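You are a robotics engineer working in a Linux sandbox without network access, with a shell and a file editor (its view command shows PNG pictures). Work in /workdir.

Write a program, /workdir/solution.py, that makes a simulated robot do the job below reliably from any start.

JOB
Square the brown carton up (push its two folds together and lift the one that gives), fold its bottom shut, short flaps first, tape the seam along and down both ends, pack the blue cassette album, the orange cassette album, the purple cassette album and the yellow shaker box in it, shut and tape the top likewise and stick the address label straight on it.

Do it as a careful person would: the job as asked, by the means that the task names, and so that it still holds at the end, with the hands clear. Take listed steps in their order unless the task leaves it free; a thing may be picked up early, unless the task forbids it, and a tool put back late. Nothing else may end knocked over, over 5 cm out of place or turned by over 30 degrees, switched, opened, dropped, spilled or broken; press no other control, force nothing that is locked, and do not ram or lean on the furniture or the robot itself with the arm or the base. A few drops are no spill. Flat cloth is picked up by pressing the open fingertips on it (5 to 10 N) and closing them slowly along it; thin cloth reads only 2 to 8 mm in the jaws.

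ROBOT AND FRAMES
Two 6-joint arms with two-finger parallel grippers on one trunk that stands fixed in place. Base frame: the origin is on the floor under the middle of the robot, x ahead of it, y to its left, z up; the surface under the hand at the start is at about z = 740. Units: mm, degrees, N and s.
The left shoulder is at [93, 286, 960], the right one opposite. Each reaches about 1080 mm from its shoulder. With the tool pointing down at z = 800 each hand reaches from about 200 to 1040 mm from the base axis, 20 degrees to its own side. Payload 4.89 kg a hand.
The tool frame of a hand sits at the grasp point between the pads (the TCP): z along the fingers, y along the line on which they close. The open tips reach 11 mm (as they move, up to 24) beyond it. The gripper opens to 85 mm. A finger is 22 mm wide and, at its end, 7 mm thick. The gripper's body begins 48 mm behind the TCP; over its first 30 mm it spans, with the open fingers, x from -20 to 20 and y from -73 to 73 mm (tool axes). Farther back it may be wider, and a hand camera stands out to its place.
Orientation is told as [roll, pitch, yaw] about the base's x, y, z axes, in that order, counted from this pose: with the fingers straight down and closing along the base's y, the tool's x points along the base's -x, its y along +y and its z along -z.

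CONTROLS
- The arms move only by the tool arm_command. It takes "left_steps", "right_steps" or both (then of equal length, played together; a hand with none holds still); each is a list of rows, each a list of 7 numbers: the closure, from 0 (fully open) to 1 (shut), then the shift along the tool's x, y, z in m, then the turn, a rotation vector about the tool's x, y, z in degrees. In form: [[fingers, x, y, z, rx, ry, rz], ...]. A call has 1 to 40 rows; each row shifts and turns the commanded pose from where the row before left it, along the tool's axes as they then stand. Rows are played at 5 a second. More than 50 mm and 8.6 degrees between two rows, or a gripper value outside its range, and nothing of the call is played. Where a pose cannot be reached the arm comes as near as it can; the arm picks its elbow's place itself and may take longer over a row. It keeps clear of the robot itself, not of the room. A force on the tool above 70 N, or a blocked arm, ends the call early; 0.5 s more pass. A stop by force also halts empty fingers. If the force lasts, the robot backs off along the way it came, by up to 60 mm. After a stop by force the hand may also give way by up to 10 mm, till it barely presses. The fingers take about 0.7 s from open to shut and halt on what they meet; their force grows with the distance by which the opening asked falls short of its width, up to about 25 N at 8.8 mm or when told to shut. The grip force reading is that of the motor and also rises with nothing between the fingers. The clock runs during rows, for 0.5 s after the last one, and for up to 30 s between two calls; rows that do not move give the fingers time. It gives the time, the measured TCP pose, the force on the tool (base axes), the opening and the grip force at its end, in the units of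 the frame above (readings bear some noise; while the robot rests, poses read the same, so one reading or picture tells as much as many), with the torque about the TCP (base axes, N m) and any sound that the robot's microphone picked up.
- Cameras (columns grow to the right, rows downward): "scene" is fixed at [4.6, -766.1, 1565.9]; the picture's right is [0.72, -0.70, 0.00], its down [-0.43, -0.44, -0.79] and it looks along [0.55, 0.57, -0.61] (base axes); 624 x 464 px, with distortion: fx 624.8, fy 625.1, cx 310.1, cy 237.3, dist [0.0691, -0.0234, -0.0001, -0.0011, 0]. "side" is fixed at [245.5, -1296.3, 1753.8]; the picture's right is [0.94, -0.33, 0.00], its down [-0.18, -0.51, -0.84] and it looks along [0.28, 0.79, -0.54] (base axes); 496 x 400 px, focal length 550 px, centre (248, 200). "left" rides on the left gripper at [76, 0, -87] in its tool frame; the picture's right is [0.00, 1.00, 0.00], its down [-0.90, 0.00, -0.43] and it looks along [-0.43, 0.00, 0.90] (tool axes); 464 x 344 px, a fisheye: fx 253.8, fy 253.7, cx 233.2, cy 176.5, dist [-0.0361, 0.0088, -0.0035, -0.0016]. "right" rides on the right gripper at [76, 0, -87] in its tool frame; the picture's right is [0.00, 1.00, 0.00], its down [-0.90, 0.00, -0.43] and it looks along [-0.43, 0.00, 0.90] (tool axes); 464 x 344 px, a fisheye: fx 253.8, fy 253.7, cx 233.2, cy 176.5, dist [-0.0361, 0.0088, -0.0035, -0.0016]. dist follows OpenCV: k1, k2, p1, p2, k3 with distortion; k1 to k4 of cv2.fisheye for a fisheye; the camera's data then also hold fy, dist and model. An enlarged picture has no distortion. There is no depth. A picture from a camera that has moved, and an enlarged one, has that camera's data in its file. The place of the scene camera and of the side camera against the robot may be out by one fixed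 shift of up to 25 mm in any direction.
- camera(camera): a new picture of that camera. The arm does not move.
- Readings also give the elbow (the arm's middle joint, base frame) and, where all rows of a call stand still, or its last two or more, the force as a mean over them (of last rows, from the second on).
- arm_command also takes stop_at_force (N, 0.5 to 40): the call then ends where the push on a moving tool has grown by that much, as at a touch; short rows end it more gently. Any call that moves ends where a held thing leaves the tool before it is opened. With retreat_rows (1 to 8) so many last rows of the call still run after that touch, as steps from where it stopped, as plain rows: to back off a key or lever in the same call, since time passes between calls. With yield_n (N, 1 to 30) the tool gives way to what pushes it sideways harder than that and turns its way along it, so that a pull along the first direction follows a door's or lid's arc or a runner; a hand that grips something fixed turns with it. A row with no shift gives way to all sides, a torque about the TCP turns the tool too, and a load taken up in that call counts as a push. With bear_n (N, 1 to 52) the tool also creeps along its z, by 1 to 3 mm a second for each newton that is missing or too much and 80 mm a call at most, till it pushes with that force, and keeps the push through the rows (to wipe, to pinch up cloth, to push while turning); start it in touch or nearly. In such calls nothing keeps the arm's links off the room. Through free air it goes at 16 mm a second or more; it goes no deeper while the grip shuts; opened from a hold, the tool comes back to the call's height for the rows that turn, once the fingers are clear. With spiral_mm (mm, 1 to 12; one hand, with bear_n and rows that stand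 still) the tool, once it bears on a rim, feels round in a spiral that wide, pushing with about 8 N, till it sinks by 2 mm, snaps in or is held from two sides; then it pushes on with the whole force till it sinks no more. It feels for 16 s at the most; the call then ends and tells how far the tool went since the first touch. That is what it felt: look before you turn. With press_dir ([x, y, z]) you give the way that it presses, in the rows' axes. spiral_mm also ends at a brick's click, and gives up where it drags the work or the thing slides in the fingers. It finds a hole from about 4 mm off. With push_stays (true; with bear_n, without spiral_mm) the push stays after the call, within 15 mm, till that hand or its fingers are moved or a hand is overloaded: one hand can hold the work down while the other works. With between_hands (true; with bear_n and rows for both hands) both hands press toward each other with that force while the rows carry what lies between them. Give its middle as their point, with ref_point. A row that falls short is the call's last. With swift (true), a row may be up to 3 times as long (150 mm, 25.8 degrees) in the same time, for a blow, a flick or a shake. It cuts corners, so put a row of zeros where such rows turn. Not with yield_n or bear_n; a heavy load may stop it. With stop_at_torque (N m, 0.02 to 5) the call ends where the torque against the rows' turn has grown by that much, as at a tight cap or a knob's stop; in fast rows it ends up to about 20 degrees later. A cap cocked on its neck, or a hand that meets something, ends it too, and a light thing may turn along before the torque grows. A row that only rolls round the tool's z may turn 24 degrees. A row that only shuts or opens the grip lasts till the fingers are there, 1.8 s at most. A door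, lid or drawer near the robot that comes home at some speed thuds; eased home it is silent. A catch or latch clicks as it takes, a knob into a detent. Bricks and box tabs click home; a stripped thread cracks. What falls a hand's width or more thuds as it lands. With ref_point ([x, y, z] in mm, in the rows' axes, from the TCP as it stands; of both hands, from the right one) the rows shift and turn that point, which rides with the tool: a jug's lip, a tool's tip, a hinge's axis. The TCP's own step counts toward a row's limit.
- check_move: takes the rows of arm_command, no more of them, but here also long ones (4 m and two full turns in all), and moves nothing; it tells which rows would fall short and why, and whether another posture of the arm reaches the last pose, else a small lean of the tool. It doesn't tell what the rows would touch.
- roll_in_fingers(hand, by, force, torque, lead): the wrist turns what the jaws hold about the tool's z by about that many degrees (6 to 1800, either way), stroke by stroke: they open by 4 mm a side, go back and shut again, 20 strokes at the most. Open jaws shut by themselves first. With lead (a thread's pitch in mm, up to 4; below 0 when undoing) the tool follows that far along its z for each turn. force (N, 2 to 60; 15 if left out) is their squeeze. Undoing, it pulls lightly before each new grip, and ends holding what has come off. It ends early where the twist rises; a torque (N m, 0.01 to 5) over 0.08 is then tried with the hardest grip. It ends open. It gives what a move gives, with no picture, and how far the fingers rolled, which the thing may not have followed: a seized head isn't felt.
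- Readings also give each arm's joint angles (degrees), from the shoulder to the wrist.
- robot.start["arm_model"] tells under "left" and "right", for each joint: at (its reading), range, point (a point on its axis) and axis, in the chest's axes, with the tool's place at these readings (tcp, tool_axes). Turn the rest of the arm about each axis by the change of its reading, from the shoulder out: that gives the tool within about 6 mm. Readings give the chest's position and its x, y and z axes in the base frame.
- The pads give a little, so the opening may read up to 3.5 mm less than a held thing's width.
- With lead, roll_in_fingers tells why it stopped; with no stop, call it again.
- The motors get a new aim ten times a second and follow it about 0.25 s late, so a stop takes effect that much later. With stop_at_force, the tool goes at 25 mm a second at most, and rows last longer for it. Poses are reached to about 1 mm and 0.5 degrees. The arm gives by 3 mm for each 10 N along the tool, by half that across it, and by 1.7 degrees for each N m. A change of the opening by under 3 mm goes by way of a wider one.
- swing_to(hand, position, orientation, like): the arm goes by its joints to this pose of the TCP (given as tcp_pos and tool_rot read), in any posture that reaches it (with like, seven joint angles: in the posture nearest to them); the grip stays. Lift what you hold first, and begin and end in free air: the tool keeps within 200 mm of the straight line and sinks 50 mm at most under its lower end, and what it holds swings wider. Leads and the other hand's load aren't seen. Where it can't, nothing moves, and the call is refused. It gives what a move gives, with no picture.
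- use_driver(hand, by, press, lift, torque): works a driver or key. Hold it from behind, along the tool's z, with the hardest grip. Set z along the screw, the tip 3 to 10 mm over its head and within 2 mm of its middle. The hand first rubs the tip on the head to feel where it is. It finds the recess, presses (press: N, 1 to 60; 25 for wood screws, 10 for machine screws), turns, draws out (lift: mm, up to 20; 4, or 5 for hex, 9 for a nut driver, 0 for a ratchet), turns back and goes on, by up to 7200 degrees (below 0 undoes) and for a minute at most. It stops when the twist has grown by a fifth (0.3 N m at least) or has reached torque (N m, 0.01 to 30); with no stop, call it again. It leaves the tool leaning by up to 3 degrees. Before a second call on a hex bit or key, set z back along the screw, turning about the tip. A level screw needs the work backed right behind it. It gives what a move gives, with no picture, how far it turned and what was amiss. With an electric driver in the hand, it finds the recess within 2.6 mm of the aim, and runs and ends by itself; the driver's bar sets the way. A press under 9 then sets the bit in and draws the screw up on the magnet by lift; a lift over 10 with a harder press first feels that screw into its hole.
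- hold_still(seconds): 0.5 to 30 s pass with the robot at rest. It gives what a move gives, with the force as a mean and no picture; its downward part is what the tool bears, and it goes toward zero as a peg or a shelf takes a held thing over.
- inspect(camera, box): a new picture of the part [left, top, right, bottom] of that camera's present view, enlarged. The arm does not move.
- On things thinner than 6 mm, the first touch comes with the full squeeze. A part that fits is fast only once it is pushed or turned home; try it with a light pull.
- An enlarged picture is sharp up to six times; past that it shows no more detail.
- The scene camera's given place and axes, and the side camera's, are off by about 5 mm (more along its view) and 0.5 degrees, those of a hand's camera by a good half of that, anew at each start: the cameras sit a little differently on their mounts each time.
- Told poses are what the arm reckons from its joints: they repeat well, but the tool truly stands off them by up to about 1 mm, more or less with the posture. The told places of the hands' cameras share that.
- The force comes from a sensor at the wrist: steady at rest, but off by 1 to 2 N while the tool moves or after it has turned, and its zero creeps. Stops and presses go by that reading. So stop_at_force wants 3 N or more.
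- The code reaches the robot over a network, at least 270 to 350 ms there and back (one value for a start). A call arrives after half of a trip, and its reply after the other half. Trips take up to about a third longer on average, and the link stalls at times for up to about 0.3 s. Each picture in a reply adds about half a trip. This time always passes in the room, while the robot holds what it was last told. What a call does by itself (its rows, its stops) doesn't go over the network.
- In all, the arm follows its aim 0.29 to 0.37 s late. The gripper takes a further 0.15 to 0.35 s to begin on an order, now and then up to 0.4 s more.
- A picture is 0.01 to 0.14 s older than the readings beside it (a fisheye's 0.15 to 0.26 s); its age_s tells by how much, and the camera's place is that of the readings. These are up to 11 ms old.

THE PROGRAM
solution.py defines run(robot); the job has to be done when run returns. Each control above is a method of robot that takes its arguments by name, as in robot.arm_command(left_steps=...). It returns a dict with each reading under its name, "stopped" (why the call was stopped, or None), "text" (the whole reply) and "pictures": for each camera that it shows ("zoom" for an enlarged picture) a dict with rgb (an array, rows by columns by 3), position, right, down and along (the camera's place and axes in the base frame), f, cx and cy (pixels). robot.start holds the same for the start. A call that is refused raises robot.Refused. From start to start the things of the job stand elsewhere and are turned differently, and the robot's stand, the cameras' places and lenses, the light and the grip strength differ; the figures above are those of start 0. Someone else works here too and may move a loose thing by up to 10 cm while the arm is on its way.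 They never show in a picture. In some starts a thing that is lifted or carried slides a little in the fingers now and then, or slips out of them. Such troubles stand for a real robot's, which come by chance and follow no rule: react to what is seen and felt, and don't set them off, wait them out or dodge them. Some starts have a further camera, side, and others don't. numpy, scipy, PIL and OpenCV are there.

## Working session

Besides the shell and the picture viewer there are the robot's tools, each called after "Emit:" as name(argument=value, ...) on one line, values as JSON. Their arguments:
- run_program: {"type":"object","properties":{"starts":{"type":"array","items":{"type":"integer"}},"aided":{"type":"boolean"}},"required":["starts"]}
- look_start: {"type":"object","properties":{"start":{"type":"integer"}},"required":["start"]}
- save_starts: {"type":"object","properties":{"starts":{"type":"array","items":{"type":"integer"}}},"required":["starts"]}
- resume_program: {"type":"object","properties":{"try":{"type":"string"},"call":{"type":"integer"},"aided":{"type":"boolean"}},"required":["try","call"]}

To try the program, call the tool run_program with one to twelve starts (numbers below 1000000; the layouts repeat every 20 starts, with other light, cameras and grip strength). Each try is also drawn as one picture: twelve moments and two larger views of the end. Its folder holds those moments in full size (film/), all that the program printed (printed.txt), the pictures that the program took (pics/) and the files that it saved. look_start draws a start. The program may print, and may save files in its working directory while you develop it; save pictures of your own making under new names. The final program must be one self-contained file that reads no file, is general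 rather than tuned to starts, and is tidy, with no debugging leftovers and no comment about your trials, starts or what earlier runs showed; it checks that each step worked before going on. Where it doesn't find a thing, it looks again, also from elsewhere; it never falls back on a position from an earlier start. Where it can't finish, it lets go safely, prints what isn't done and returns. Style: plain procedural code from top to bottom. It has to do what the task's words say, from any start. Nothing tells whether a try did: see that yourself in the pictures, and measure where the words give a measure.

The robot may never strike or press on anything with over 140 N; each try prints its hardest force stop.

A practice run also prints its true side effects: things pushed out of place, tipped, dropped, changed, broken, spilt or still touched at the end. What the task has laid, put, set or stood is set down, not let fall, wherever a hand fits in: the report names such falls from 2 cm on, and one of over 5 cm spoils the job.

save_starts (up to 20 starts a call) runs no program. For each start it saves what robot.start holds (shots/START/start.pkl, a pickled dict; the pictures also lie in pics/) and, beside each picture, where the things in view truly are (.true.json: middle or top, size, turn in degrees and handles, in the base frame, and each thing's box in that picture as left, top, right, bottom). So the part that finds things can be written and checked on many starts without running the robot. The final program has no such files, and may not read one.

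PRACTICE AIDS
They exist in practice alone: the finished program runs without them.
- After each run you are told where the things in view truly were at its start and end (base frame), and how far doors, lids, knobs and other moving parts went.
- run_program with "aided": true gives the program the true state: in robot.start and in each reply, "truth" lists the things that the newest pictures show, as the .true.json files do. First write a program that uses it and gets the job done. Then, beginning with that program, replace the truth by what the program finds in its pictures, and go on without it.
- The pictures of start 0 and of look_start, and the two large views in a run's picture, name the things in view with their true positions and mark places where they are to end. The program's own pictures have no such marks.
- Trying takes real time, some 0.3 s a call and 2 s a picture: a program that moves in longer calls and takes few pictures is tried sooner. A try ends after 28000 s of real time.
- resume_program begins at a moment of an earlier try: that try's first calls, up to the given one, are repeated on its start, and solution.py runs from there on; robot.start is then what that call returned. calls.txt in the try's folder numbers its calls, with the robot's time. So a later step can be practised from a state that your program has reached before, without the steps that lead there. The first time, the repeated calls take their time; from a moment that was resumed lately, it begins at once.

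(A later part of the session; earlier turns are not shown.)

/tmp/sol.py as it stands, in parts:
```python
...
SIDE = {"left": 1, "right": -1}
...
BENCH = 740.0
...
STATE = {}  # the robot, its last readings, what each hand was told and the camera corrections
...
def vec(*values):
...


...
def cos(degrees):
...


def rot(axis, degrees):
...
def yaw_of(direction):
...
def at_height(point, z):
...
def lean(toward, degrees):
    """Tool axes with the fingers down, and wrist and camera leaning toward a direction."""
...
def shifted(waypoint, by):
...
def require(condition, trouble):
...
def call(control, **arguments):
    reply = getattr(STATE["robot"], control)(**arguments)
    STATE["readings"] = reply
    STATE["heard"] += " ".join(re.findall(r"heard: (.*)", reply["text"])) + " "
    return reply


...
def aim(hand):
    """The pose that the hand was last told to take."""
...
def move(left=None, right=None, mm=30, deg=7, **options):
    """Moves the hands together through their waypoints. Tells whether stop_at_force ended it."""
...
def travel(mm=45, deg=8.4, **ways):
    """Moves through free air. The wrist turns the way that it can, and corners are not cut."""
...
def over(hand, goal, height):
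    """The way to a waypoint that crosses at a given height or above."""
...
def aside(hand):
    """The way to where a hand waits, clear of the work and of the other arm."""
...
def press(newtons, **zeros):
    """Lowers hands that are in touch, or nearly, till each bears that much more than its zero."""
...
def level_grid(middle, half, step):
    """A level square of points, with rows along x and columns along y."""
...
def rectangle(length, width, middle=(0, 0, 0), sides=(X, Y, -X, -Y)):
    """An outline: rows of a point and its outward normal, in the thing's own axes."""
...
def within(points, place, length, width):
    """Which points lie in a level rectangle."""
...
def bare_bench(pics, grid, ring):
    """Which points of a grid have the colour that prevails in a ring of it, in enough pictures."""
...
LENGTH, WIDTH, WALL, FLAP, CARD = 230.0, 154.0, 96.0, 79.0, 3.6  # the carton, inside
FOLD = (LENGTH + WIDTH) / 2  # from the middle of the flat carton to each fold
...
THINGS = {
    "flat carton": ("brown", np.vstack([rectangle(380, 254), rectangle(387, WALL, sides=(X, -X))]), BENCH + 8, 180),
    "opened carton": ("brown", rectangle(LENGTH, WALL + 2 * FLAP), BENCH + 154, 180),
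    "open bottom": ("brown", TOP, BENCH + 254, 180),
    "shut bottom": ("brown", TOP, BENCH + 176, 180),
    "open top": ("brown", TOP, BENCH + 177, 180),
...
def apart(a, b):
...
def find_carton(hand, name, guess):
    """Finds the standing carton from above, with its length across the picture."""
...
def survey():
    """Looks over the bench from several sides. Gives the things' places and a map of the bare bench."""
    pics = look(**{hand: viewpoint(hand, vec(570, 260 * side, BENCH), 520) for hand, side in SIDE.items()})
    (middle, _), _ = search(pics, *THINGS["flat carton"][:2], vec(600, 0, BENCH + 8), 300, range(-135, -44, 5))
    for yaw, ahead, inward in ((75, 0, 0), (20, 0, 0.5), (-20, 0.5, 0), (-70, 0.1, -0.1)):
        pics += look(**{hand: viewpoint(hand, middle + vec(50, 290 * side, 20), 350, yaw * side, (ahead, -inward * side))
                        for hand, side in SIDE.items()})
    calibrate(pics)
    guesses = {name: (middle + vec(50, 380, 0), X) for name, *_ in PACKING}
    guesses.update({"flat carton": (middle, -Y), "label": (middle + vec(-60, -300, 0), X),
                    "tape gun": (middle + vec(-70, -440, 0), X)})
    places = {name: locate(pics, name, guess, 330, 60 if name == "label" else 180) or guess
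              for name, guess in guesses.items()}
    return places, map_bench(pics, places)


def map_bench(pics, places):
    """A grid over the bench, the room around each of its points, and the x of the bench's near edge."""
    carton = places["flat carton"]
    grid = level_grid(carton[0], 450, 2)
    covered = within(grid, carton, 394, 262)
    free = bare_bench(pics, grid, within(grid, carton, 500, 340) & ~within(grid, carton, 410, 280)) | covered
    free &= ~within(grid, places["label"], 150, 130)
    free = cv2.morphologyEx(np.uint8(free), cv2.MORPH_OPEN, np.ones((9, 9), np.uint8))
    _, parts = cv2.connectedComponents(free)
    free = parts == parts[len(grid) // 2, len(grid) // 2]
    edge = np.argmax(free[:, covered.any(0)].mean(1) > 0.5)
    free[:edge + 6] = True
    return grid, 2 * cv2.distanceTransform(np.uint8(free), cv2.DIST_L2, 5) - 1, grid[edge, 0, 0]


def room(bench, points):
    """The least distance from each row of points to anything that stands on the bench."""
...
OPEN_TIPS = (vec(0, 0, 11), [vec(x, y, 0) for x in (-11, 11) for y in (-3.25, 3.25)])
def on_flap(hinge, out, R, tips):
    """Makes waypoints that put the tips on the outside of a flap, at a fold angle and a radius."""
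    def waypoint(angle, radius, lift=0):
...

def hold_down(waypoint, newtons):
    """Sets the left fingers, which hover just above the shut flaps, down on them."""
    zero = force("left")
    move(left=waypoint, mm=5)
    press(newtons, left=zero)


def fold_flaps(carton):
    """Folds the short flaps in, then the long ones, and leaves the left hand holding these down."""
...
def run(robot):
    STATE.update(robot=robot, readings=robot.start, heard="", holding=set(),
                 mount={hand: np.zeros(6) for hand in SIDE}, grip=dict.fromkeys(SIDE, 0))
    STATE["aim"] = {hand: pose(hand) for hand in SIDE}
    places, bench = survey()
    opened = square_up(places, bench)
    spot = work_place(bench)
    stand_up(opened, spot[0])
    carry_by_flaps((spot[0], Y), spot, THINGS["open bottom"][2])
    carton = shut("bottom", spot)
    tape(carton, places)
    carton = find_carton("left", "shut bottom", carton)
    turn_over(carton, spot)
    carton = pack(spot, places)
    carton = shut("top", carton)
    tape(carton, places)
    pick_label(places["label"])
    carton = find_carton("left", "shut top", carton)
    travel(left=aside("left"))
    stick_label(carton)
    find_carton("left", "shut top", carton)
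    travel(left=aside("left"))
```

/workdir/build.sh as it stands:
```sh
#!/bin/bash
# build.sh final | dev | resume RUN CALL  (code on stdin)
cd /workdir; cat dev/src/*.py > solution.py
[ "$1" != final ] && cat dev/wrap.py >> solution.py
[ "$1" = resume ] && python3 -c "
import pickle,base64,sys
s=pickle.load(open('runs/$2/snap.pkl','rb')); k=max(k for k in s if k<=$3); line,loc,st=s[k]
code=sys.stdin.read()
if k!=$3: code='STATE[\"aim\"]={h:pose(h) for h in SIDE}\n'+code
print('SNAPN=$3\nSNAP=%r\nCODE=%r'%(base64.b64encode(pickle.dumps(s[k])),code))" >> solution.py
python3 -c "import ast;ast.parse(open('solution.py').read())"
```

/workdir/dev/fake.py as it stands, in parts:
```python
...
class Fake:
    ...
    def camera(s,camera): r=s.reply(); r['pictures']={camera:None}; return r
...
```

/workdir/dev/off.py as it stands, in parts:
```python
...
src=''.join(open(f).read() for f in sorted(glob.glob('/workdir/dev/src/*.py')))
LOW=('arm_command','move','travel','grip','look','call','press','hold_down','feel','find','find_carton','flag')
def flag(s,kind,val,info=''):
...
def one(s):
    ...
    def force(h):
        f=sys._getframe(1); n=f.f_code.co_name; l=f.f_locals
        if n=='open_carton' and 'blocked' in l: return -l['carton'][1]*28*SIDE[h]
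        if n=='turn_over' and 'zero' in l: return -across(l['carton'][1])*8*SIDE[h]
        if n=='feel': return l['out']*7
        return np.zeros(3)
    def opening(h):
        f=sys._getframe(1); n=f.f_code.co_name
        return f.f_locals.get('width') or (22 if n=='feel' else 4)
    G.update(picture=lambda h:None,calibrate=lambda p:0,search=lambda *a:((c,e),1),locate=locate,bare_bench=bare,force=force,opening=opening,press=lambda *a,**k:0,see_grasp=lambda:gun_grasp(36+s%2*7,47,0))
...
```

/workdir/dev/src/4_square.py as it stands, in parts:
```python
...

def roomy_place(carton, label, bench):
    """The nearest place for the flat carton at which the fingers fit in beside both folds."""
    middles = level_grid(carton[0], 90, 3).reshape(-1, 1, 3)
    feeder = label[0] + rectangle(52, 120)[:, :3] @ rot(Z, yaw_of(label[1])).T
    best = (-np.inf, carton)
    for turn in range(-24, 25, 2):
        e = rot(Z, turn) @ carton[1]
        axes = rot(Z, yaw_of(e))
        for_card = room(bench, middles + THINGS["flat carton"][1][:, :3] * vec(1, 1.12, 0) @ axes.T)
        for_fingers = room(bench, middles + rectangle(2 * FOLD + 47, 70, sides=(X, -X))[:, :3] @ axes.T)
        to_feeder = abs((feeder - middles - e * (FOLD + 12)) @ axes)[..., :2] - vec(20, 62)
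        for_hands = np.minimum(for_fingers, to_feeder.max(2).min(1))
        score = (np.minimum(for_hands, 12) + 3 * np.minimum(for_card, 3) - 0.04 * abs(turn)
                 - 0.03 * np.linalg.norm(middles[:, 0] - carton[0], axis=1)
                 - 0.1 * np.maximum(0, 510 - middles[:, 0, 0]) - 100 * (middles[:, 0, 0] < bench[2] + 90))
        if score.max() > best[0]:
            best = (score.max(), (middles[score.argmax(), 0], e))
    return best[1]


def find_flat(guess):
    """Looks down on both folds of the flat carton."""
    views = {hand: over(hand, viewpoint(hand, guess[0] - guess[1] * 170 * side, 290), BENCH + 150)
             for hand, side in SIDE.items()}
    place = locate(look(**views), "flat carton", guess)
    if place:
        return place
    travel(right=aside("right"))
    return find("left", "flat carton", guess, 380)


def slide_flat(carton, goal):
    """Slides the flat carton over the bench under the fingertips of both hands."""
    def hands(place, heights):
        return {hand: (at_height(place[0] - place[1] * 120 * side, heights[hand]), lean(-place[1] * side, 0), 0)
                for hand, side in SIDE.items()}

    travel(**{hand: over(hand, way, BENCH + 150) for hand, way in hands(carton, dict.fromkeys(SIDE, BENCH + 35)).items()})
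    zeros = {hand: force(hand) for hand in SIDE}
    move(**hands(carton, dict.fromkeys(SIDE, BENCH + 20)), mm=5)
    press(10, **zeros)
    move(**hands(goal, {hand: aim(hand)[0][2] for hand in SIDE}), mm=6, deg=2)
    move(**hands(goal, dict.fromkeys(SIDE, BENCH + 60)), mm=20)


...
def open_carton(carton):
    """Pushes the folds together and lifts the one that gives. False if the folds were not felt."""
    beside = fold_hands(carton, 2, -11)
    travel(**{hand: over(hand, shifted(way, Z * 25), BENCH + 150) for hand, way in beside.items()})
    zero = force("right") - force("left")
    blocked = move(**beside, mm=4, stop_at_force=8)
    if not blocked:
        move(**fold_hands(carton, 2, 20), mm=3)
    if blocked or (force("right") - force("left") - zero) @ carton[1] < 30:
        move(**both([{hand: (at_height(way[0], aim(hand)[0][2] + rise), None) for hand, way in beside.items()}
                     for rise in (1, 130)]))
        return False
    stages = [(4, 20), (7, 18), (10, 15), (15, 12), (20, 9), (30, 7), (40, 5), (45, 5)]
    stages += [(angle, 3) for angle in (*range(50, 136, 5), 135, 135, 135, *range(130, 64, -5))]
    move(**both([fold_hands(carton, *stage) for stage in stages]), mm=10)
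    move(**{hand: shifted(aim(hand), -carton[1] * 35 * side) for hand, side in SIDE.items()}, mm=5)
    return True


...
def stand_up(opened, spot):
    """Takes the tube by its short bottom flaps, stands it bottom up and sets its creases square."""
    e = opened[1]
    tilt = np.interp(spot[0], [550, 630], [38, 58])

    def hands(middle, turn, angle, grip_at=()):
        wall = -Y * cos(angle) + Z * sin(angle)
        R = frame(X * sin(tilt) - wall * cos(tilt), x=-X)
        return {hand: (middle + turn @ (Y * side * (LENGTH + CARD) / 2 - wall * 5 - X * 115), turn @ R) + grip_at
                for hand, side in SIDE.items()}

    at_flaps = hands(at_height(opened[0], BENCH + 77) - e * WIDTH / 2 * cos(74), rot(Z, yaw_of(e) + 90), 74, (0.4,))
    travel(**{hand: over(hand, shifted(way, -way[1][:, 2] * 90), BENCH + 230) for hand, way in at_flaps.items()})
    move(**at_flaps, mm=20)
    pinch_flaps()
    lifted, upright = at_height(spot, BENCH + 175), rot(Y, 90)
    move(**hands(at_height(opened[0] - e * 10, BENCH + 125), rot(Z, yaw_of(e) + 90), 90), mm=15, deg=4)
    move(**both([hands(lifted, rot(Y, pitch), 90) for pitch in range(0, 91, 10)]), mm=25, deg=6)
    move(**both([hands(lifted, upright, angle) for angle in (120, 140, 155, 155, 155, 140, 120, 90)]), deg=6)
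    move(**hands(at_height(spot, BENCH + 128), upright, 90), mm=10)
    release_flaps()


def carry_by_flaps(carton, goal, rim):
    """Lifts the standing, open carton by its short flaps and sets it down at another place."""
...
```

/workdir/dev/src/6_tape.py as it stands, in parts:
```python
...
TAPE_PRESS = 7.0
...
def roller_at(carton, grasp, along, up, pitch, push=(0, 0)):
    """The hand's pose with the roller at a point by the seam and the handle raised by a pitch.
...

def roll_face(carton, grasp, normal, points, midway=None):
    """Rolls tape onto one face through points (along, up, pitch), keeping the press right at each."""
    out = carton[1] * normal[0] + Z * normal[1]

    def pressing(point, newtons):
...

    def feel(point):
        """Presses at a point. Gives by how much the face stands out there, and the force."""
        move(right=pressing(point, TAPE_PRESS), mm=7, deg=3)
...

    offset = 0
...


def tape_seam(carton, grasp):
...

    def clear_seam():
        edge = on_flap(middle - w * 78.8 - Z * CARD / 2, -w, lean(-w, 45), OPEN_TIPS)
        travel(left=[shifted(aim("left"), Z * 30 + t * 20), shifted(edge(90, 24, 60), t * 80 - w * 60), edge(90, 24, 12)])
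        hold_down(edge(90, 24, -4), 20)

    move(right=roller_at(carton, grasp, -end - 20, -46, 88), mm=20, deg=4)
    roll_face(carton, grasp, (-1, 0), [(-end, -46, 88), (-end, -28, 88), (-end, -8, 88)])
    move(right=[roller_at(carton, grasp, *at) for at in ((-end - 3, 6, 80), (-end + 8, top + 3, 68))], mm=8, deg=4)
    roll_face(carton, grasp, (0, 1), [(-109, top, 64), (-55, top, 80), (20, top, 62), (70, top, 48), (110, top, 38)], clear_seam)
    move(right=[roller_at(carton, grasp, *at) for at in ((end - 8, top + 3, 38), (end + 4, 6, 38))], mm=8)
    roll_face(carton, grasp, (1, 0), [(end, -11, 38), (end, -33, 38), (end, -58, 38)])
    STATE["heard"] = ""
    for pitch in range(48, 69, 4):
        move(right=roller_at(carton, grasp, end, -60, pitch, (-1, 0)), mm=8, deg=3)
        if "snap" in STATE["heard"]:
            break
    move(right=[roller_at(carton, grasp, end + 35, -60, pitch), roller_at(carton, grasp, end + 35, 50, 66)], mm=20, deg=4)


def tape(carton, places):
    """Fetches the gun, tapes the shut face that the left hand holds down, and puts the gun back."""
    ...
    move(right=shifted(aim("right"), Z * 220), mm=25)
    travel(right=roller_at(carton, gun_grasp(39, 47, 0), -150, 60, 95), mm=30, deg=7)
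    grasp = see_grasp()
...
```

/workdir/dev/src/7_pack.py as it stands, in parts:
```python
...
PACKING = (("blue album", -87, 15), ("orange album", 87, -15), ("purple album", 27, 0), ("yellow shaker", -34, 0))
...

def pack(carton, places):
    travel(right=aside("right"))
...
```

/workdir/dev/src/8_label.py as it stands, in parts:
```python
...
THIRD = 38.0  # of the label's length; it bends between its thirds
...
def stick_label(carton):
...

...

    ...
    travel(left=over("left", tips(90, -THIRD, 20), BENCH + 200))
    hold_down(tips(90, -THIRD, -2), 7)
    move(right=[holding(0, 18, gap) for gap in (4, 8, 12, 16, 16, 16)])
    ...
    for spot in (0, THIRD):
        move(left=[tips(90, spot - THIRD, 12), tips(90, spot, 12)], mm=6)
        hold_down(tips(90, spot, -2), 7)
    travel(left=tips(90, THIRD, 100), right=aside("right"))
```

View /tmp/m.png

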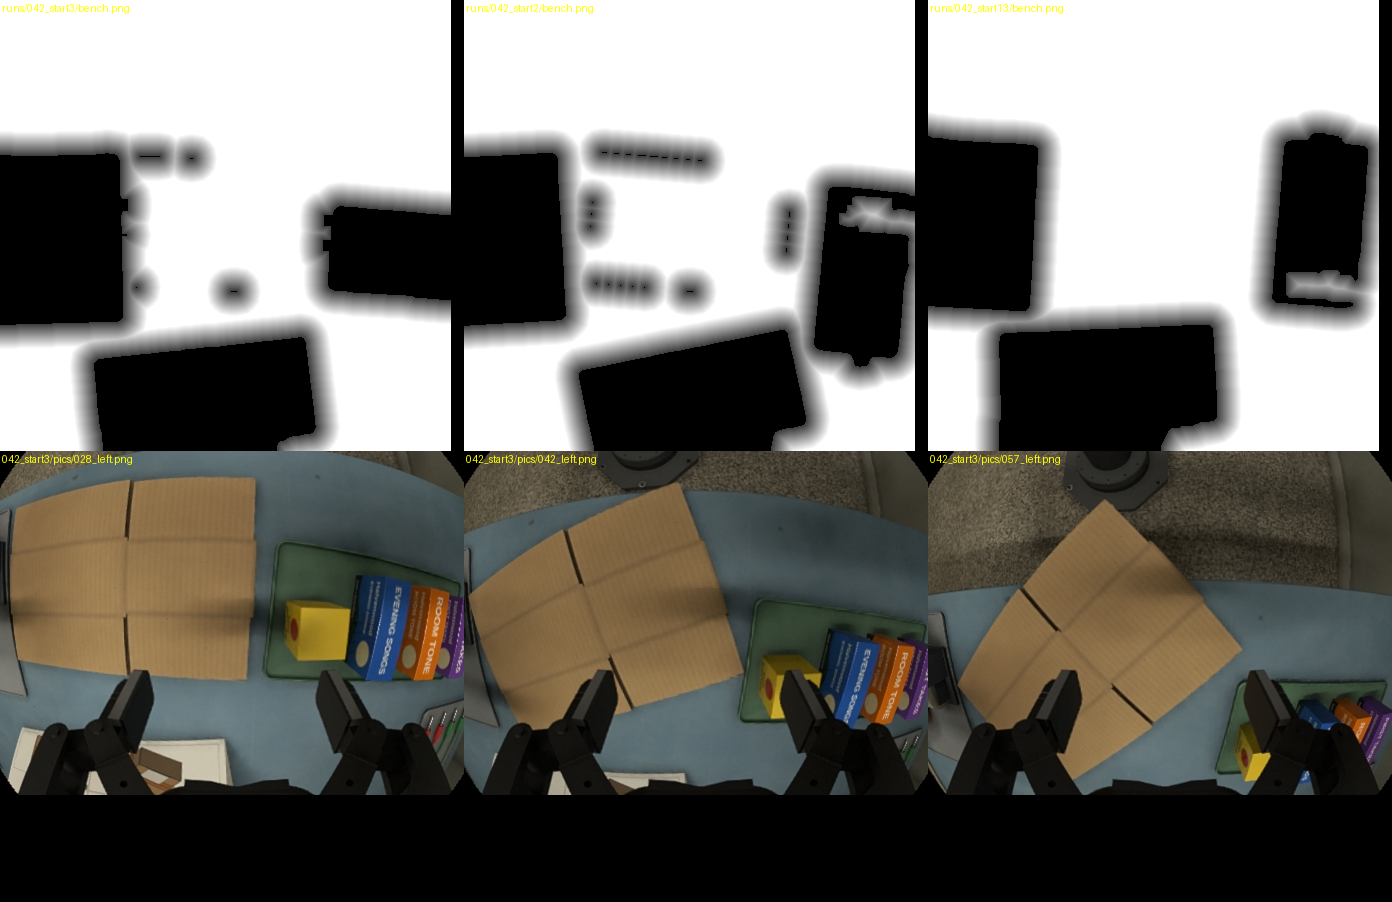

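```bash
cd /workdir
python3 - <<'E'
import sys; sys.path.insert(0,'dev'); from ed import *
rep('''    STATE["readings"] = reply
''','''    if control != "camera":
        STATE["readings"] = reply
''')
fn('map_bench','''
def map_bench(pics, places):
    """A grid over the bench, the room around each of its points, and the x of the bench's near edge."""
    carton = places["flat carton"]
    grid = level_grid(carton[0], 450, 2)
    covered = within(grid, carton, 396, 280)
    free = bare_bench(pics, grid, within(grid, carton, 500, 340) & ~within(grid, carton, 410, 280)) | covered
    free = cv2.morphologyEx(np.uint8(free), cv2.MORPH_CLOSE, np.ones((5, 5), np.uint8))
    free[within(grid, places["label"], 150, 130) | within(grid, places["blue album"], 150, 50)] = 0
    free = cv2.morphologyEx(free, cv2.MORPH_OPEN, np.ones((15, 15), np.uint8))
    edge = np.argmax(free[:, covered.any(0)].mean(1) > 0.8)
    free[:edge + 6] = 1
    inside, outside = (cv2.distanceTransform(area, cv2.DIST_L2, 5) for area in (free, 1 - free))
    return grid, 2 * (inside - outside) - (2.0 * free - 1), grid[edge, 0, 0]
''')
fn('roomy_place','''
def roomy_place(carton, label, bench):
    """The nearest place for the flat carton at which the fingers fit in beside both folds."""
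    middles = level_grid(carton[0], 102, 3).reshape(-1, 1, 3)
    card = np.vstack([rectangle(382, 290, sides=(X, -X)), rectangle(386, 280, sides=(Y, -Y))])[:, :3]
    fingers = rectangle(2 * FOLD + 47, 70, sides=(X, -X))[:, :3]
    feeder = label[0] + rectangle(52, 120)[:, :3] @ rot(Z, yaw_of(label[1])).T
    yaw, ahead = yaw_of(carton[1]), middles[:, 0, 0]
    best = (-np.inf, carton)
    for turn in range(-24, 25, 2):
        axes = rot(Z, yaw + turn)
        for_card = np.minimum(room(bench, middles + card @ axes.T),
                              room(bench, (middles + carton[0]) / 2 + card @ rot(Z, yaw + turn / 2).T) + 3)
        to_feeder = abs((feeder - middles) @ axes - X * (FOLD + 12))[..., :2] - vec(20, 62)
        for_hands = np.minimum(room(bench, middles + fingers @ axes.T), to_feeder.max(2).min(1))
        effort = 0.03 * np.linalg.norm(middles[:, 0] - carton[0], axis=1) + 0.04 * abs(turn)
        awkward = 0.08 * np.maximum(0, 510 - ahead) + max(0, abs(yaw + turn + 90) - 20) + 100 * (ahead < bench[2] + 85)
        score = np.minimum(for_hands, 12) + 2 * np.minimum(for_card, 2) - effort - 1.5 * (effort > 0) - awkward
        if score.max() > best[0]:
            best = (score.max(), (middles[score.argmax(), 0], axes[:, 0]))
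    return best[1]
''')
rep('BENCH + 154, 180)','BENCH + 142, 180)')
rep('''    at_flaps = hands(at_height(opened[0], BENCH + 77) - e * WIDTH / 2 * cos(74), rot(Z, yaw_of(e) + 90), 74, (0.4,))''',
'''    middle = at_height(opened[0], BENCH + 73) - e * WIDTH / 2 * cos(SPRUNG)
    at_flaps = hands(middle, rot(Z, yaw_of(e) + 90), SPRUNG, (0.4,))''')
rep('at_height(opened[0] - e * 10, BENCH + 125)','at_height(middle, BENCH + 125)')
rep('''def roomy_place(''','''SPRUNG = 62  # the angle to which the opened carton springs back


def roomy_place(''')
rep('''    travel(**{hand: over(hand, way, BENCH + 150) for hand, way in hands(carton, dict.fromkeys(SIDE, BENCH + 35)).items()})
''','''    travel(**{hand: over(hand, way, BENCH + 150) for hand, way in hands(carton, dict.fromkeys(SIDE, BENCH + 45)).items()})
    move(**hands(carton, dict.fromkeys(SIDE, BENCH + 33)), mm=4)
''')
rep('''    zero = force("right") - force("left")
    blocked = move(**beside, mm=4, stop_at_force=8)
''','''    blocked = move(**beside, mm=4, stop_at_force=8)
    zero = force("right") - force("left")
''')
fn('hold_down','''
def hold_down(waypoint, newtons):
    """Presses the left fingers onto a surface that they just touch at the waypoint."""
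    move(left=[shifted(waypoint, Z * 12)] * 2, mm=8)
    zero = force("left")
    move(left=shifted(waypoint, -Z * newtons / 4), mm=5)
    press(newtons, left=zero)
''')
rep('''    zero = force("left")
    move(left=astride(90, 0, -6), mm=12)
''','''    move(left=astride(90, 0, 52), mm=3)
    zero = force("left")
    move(left=astride(90, 0, -7), mm=12)
''')
rep('edge(90, 24, 12)])','edge(90, 24, 25)])'); rep('edge(90, 24, -4), 20','edge(90, 24), 20')
rep('tips(90, -THIRD, -2), 7','tips(90, -THIRD), 7'); rep('tips(90, spot, -2), 7','tips(90, spot), 7')
rep('''move(left=[tips(90, spot - THIRD, 12), tips(90, spot, 12)], mm=6)''','''move(left=tips(90, spot - THIRD, 12), mm=6)''')
fn('shut','''
def bring_to(spot, name, guess):
    """Finds the open carton and, if it stands off the work place, carries it there."""
    for _ in range(3):
        travel(right=aside("right"))
        carton = find_carton("left", name, guess)
        if apart(carton, spot) < 20 and carton[1] @ spot[1] > cos(5):
            return carton
        carry_by_flaps(carton, spot, THINGS[name][2])
        guess = spot
    raise RuntimeError("the carton does not stay at the work place")


def shut(end, spot, guess):
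    """Shuts the carton's bottom or top, whichever is up. Gives the place of the shut face."""
    carton = bring_to(spot, "open " + end, guess)
    fold_flaps(carton)
    return find_carton("right", "shut " + end, carton)
''')
rep('''    carry_by_flaps((spot[0], Y), spot, THINGS["open bottom"][2])
    carton = shut("bottom", spot)''','''    carton = shut("bottom", spot, (spot[0], Y))''')
rep('shut("top", carton)','shut("top", spot, carton)')
fn('roll_face','''
def stroke(carton, grasp, normal, pitch, points):
    """Rolls tape onto a face through points (along, up), pressing by feel. Gives the way off it."""
    out = carton[1] * normal[0] + Z * normal[1]

    def pressing(point, newtons, lift):
        return shifted(roller_at(carton, grasp, *point, pitch, -vec(*normal) * newtons), out * lift)

    softness = (pressing(points[0], 0, 0)[0] - pressing(points[0], 1, 0)[0]) @ out
    move(right=[pressing(points[0], 0, 6)] * 2, mm=8, deg=4)
    zero, offset = force("right"), 0
    for point in points:
        for _ in range(5):
            move(right=pressing(point, TAPE_PRESS, offset), mm=7)
            require(18 < opening("right") < 26, "the tape gun is no longer in the hand")
            felt = (force("right") - zero) @ out
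            offset += np.clip(0.8 * (felt - TAPE_PRESS) * softness, -5, 8)
            if felt > TAPE_PRESS - 1.5:
                break
        require(felt > TAPE_PRESS - 3, "the roller did not meet the carton")
    return pressing(points[-1], 0, max(offset, 0) + 3)
''')
s=open('dev/src/6_tape.py').read()
a=s.index('    def clear_seam'); b=s.index('    STATE["heard"] = ""')
s=s[:a]+'''    move(right=roller_at(carton, grasp, -end - 20, -46, 88), mm=20, deg=4)
    off = stroke(carton, grasp, (-1, 0), 88, [(-end, -46), (-end, -8)])
    move(right=[off, roller_at(carton, grasp, -end - 4, 7, 84), roller_at(carton, grasp, -end + 8, top + 5, 78)], mm=8)
    off = stroke(carton, grasp, (0, 1), 75, [(-109, top), (-90, top), (-52, top)])

    # The tape and the roller now hold the flaps, so the left hand can make way and steady the carton's edge.
    edge = on_flap(middle - w * 78.8 - Z * CARD / 2, -w, lean(-w, 45), OPEN_TIPS)
    travel(left=[shifted(aim("left"), Z * 30 + t * 20), shifted(edge(90, 24, 60), t * 80 - w * 60), edge(90, 24, 25)])
    hold_down(edge(90, 24), 20)

    move(right=off, mm=6)
    off = stroke(carton, grasp, (0, 1), 52, [(-52, top), (-10, top), (60, top), (110, top)])
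    move(right=[off, roller_at(carton, grasp, end - 8, top + 5, 44), roller_at(carton, grasp, end + 5, 7, 38)], mm=8, deg=4)
    stroke(carton, grasp, (1, 0), 38, [(end, -11), (end, -30), (end, -58)])
'''+s[b:]
open('dev/src/6_tape.py','w').write(s)
rep("-150, 60, 95)","-150, 60, 88)")
rep('''    zero = force("right") - force("left")
    for gap''','''    move(**hands(start, carton[1], 55, 0, 12), mm=4)
    zero = force("right") - force("left")
    for gap''')
rep('''    travel(right=aside("right"))
    for name, along, slant in PACKING:
        carton = find_carton("left", "open top", carton)
''','''    carton = spot
    for name, along, slant in PACKING:
        carton = bring_to(spot, "open top", carton)
''')
rep('def pack(carton, places)','def pack(spot, places)')
E
sed -i "s/if n=='feel': return l\['out'\]\*7/if n=='stroke' and 'zero' in l: return l['out']*7/; s/22 if n=='feel'/22 if n=='stroke'/; s/n=='open_carton' and 'blocked' in l/n=='open_carton' and 'zero' in l/; s/'feel','find'/'stroke','find'/" dev/off.py; OMP_NUM_THREADS=1 python3 dev/off.py | cut -c1-110 | sed 's/array//'; ./build.sh dev
```

```text
0 c[688. -41.] -109.0 slide None spot [630.   0.] t719 n225
1 c[481. -78.] -105.0 slide None spot [550.   0.] t720 n225
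    stand_up:681 right self 5 ('upper', 'w2')
    stick_label:1103 right self 21 ('upper', 'w3')
2 c[617.  76.] -95.0 slide None spot [630.  60.] t720 n225
3 c[675.  49.] -92.0 slide (([-81.,  15.]), 2) spot [630.  50.] t747 n231
4 c[623.  -8.] -94.0 slide (([75., 24.]), 2) spot [630.  10.] t738 n231
5 c[612.  53.] -100.0 slide (([3., 6.]), 0) spot [630.  50.] t734 n231
6 c[630. -51.] -82.0 slide (([39., 30.]), -4) spot [630.   0.] t736 n231
7 c[700. 147.] -75.0 slide None spot [630.  90.] t724 n225
    pick_item:1009 left hits leaflet -18 box
8 c[474.  95.] -86.0 slide (([ 6., 27.]), 16) spot [550.  70.] t739 n231
    turn_over:975 left hits leaflet 3 w3
    pick_label:1074 right self 15 ('upper', 'w2')
    stick_label:1096 right jump -38 [-16.  13.   0. 134. 152.  16.  53.]
9 c[564.  77.] -88.0 slide (([0., 0.]), 8) spot [559.7  60. ] t740 n231
10 c[634. 112.] -89.0 slide (([12., 18.]), -4) spot [630.  90.] t742 n231
11 c[519.  51.] -90.0 slide (([-78.,  21.]), 6) spot [555.  60.] t740 n231
    stand_up:685 left self 0 ('upper', 'w2')
12 c[602. -58.] -99.0 slide (([ 0., 27.]), 0) spot [598.4   0. ] t736 n231
13 c[515.  83.] -90.0 slide None spot [550.  70.] t721 n225
14 c[691. -62.] -89.0 slide (([12., 18.]), -8) spot [630.   0.] t744 n231
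15 c[590.  56.] -105.0 slide (([ 0., -6.]), 0) spot [599.6  40. ] t737 n231
16 c[604.  77.] -77.0 slide (([0., 6.]), 0) spot [596.2  80. ] t741 n231
17 c[519. 101.] -90.0 slide None spot [555.  70.] t721 n225
    stand_up:685 left self 16 ('upper', 'w2')
18 c[680.  26.] -84.0 slide None spot [630.  30.] t719 n225
19 c[492. 116.] -71.0 slide (([39.,  0.]), -22) spot [550.  70.] t743 n231
    stand_up:685 left self 18 ('upper', 'w2')
```

```bash
cd /workdir && ls && ls dev dev/src runs | tail -80 && wc -l dev/src/* && cat build.sh
```

```text
build.sh
dev
mk.sh
mont.py
pics
runs
shots
solution.py
start0
dev:
ed.py
fake.py
flaplib.py
fliplib.py
grid.py
gunlib.py
kin.py
lay.py
lib0.py
off.py
packlib.py
src
wrap.py

dev/src:
1_base.py
2_vision.py
3_things.py
4_square.py
5_flaps.py
6_tape.py
7_pack.py
8_label.py
9_run.py

runs:
002_start9
003_start9
004_start9
005_start9
006_start9
007_start9
008_start9
009_start9
010_start9
011_start9
012_start9
013_start9
014_start9
015_start9
016_start9
017_start9
018_start9
019_start9
020_start9
021_start9
022_start9
023_start9
024_start9
025_start9
026_start9
027_start9
028_start9
029_start9
030_start9
031_start9
032_start9
033_start9
034_start9
035_start9
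036_start9
037_start9
038_start9
039_start9
040_start9
041_start11
041_start3
041_start4
041_start7
042_start13
042_start2
042_start3
  237 dev/src/1_base.py
  199 dev/src/2_vision.py
  101 dev/src/3_things.py
  169 dev/src/4_square.py
   80 dev/src/5_flaps.py
  150 dev/src/6_tape.py
  114 dev/src/7_pack.py
   59 dev/src/8_label.py
   23 dev/src/9_run.py
 1132 total
#!/bin/bash
# build.sh final | dev | resume RUN CALL  (code on stdin)
cd /workdir; cat dev/src/*.py > solution.py
[ "$1" != final ] && cat dev/wrap.py >> solution.py
[ "$1" = resume ] && python3 -c "
import pickle,base64,sys
s=pickle.load(open('runs/$2/snap.pkl','rb')); k=max(k for k in s if k<=$3); line,loc,st=s[k]
code=sys.stdin.read()
if k!=$3: code='STATE[\"aim\"]={h:pose(h) for h in SIDE}\n'+code
print('SNAPN=$3\nSNAP=%r\nCODE=%r'%(base64.b64encode(pickle.dumps(s[k])),code))" >> solution.py
python3 -c "import ast;ast.parse(open('solution.py').read())"
```

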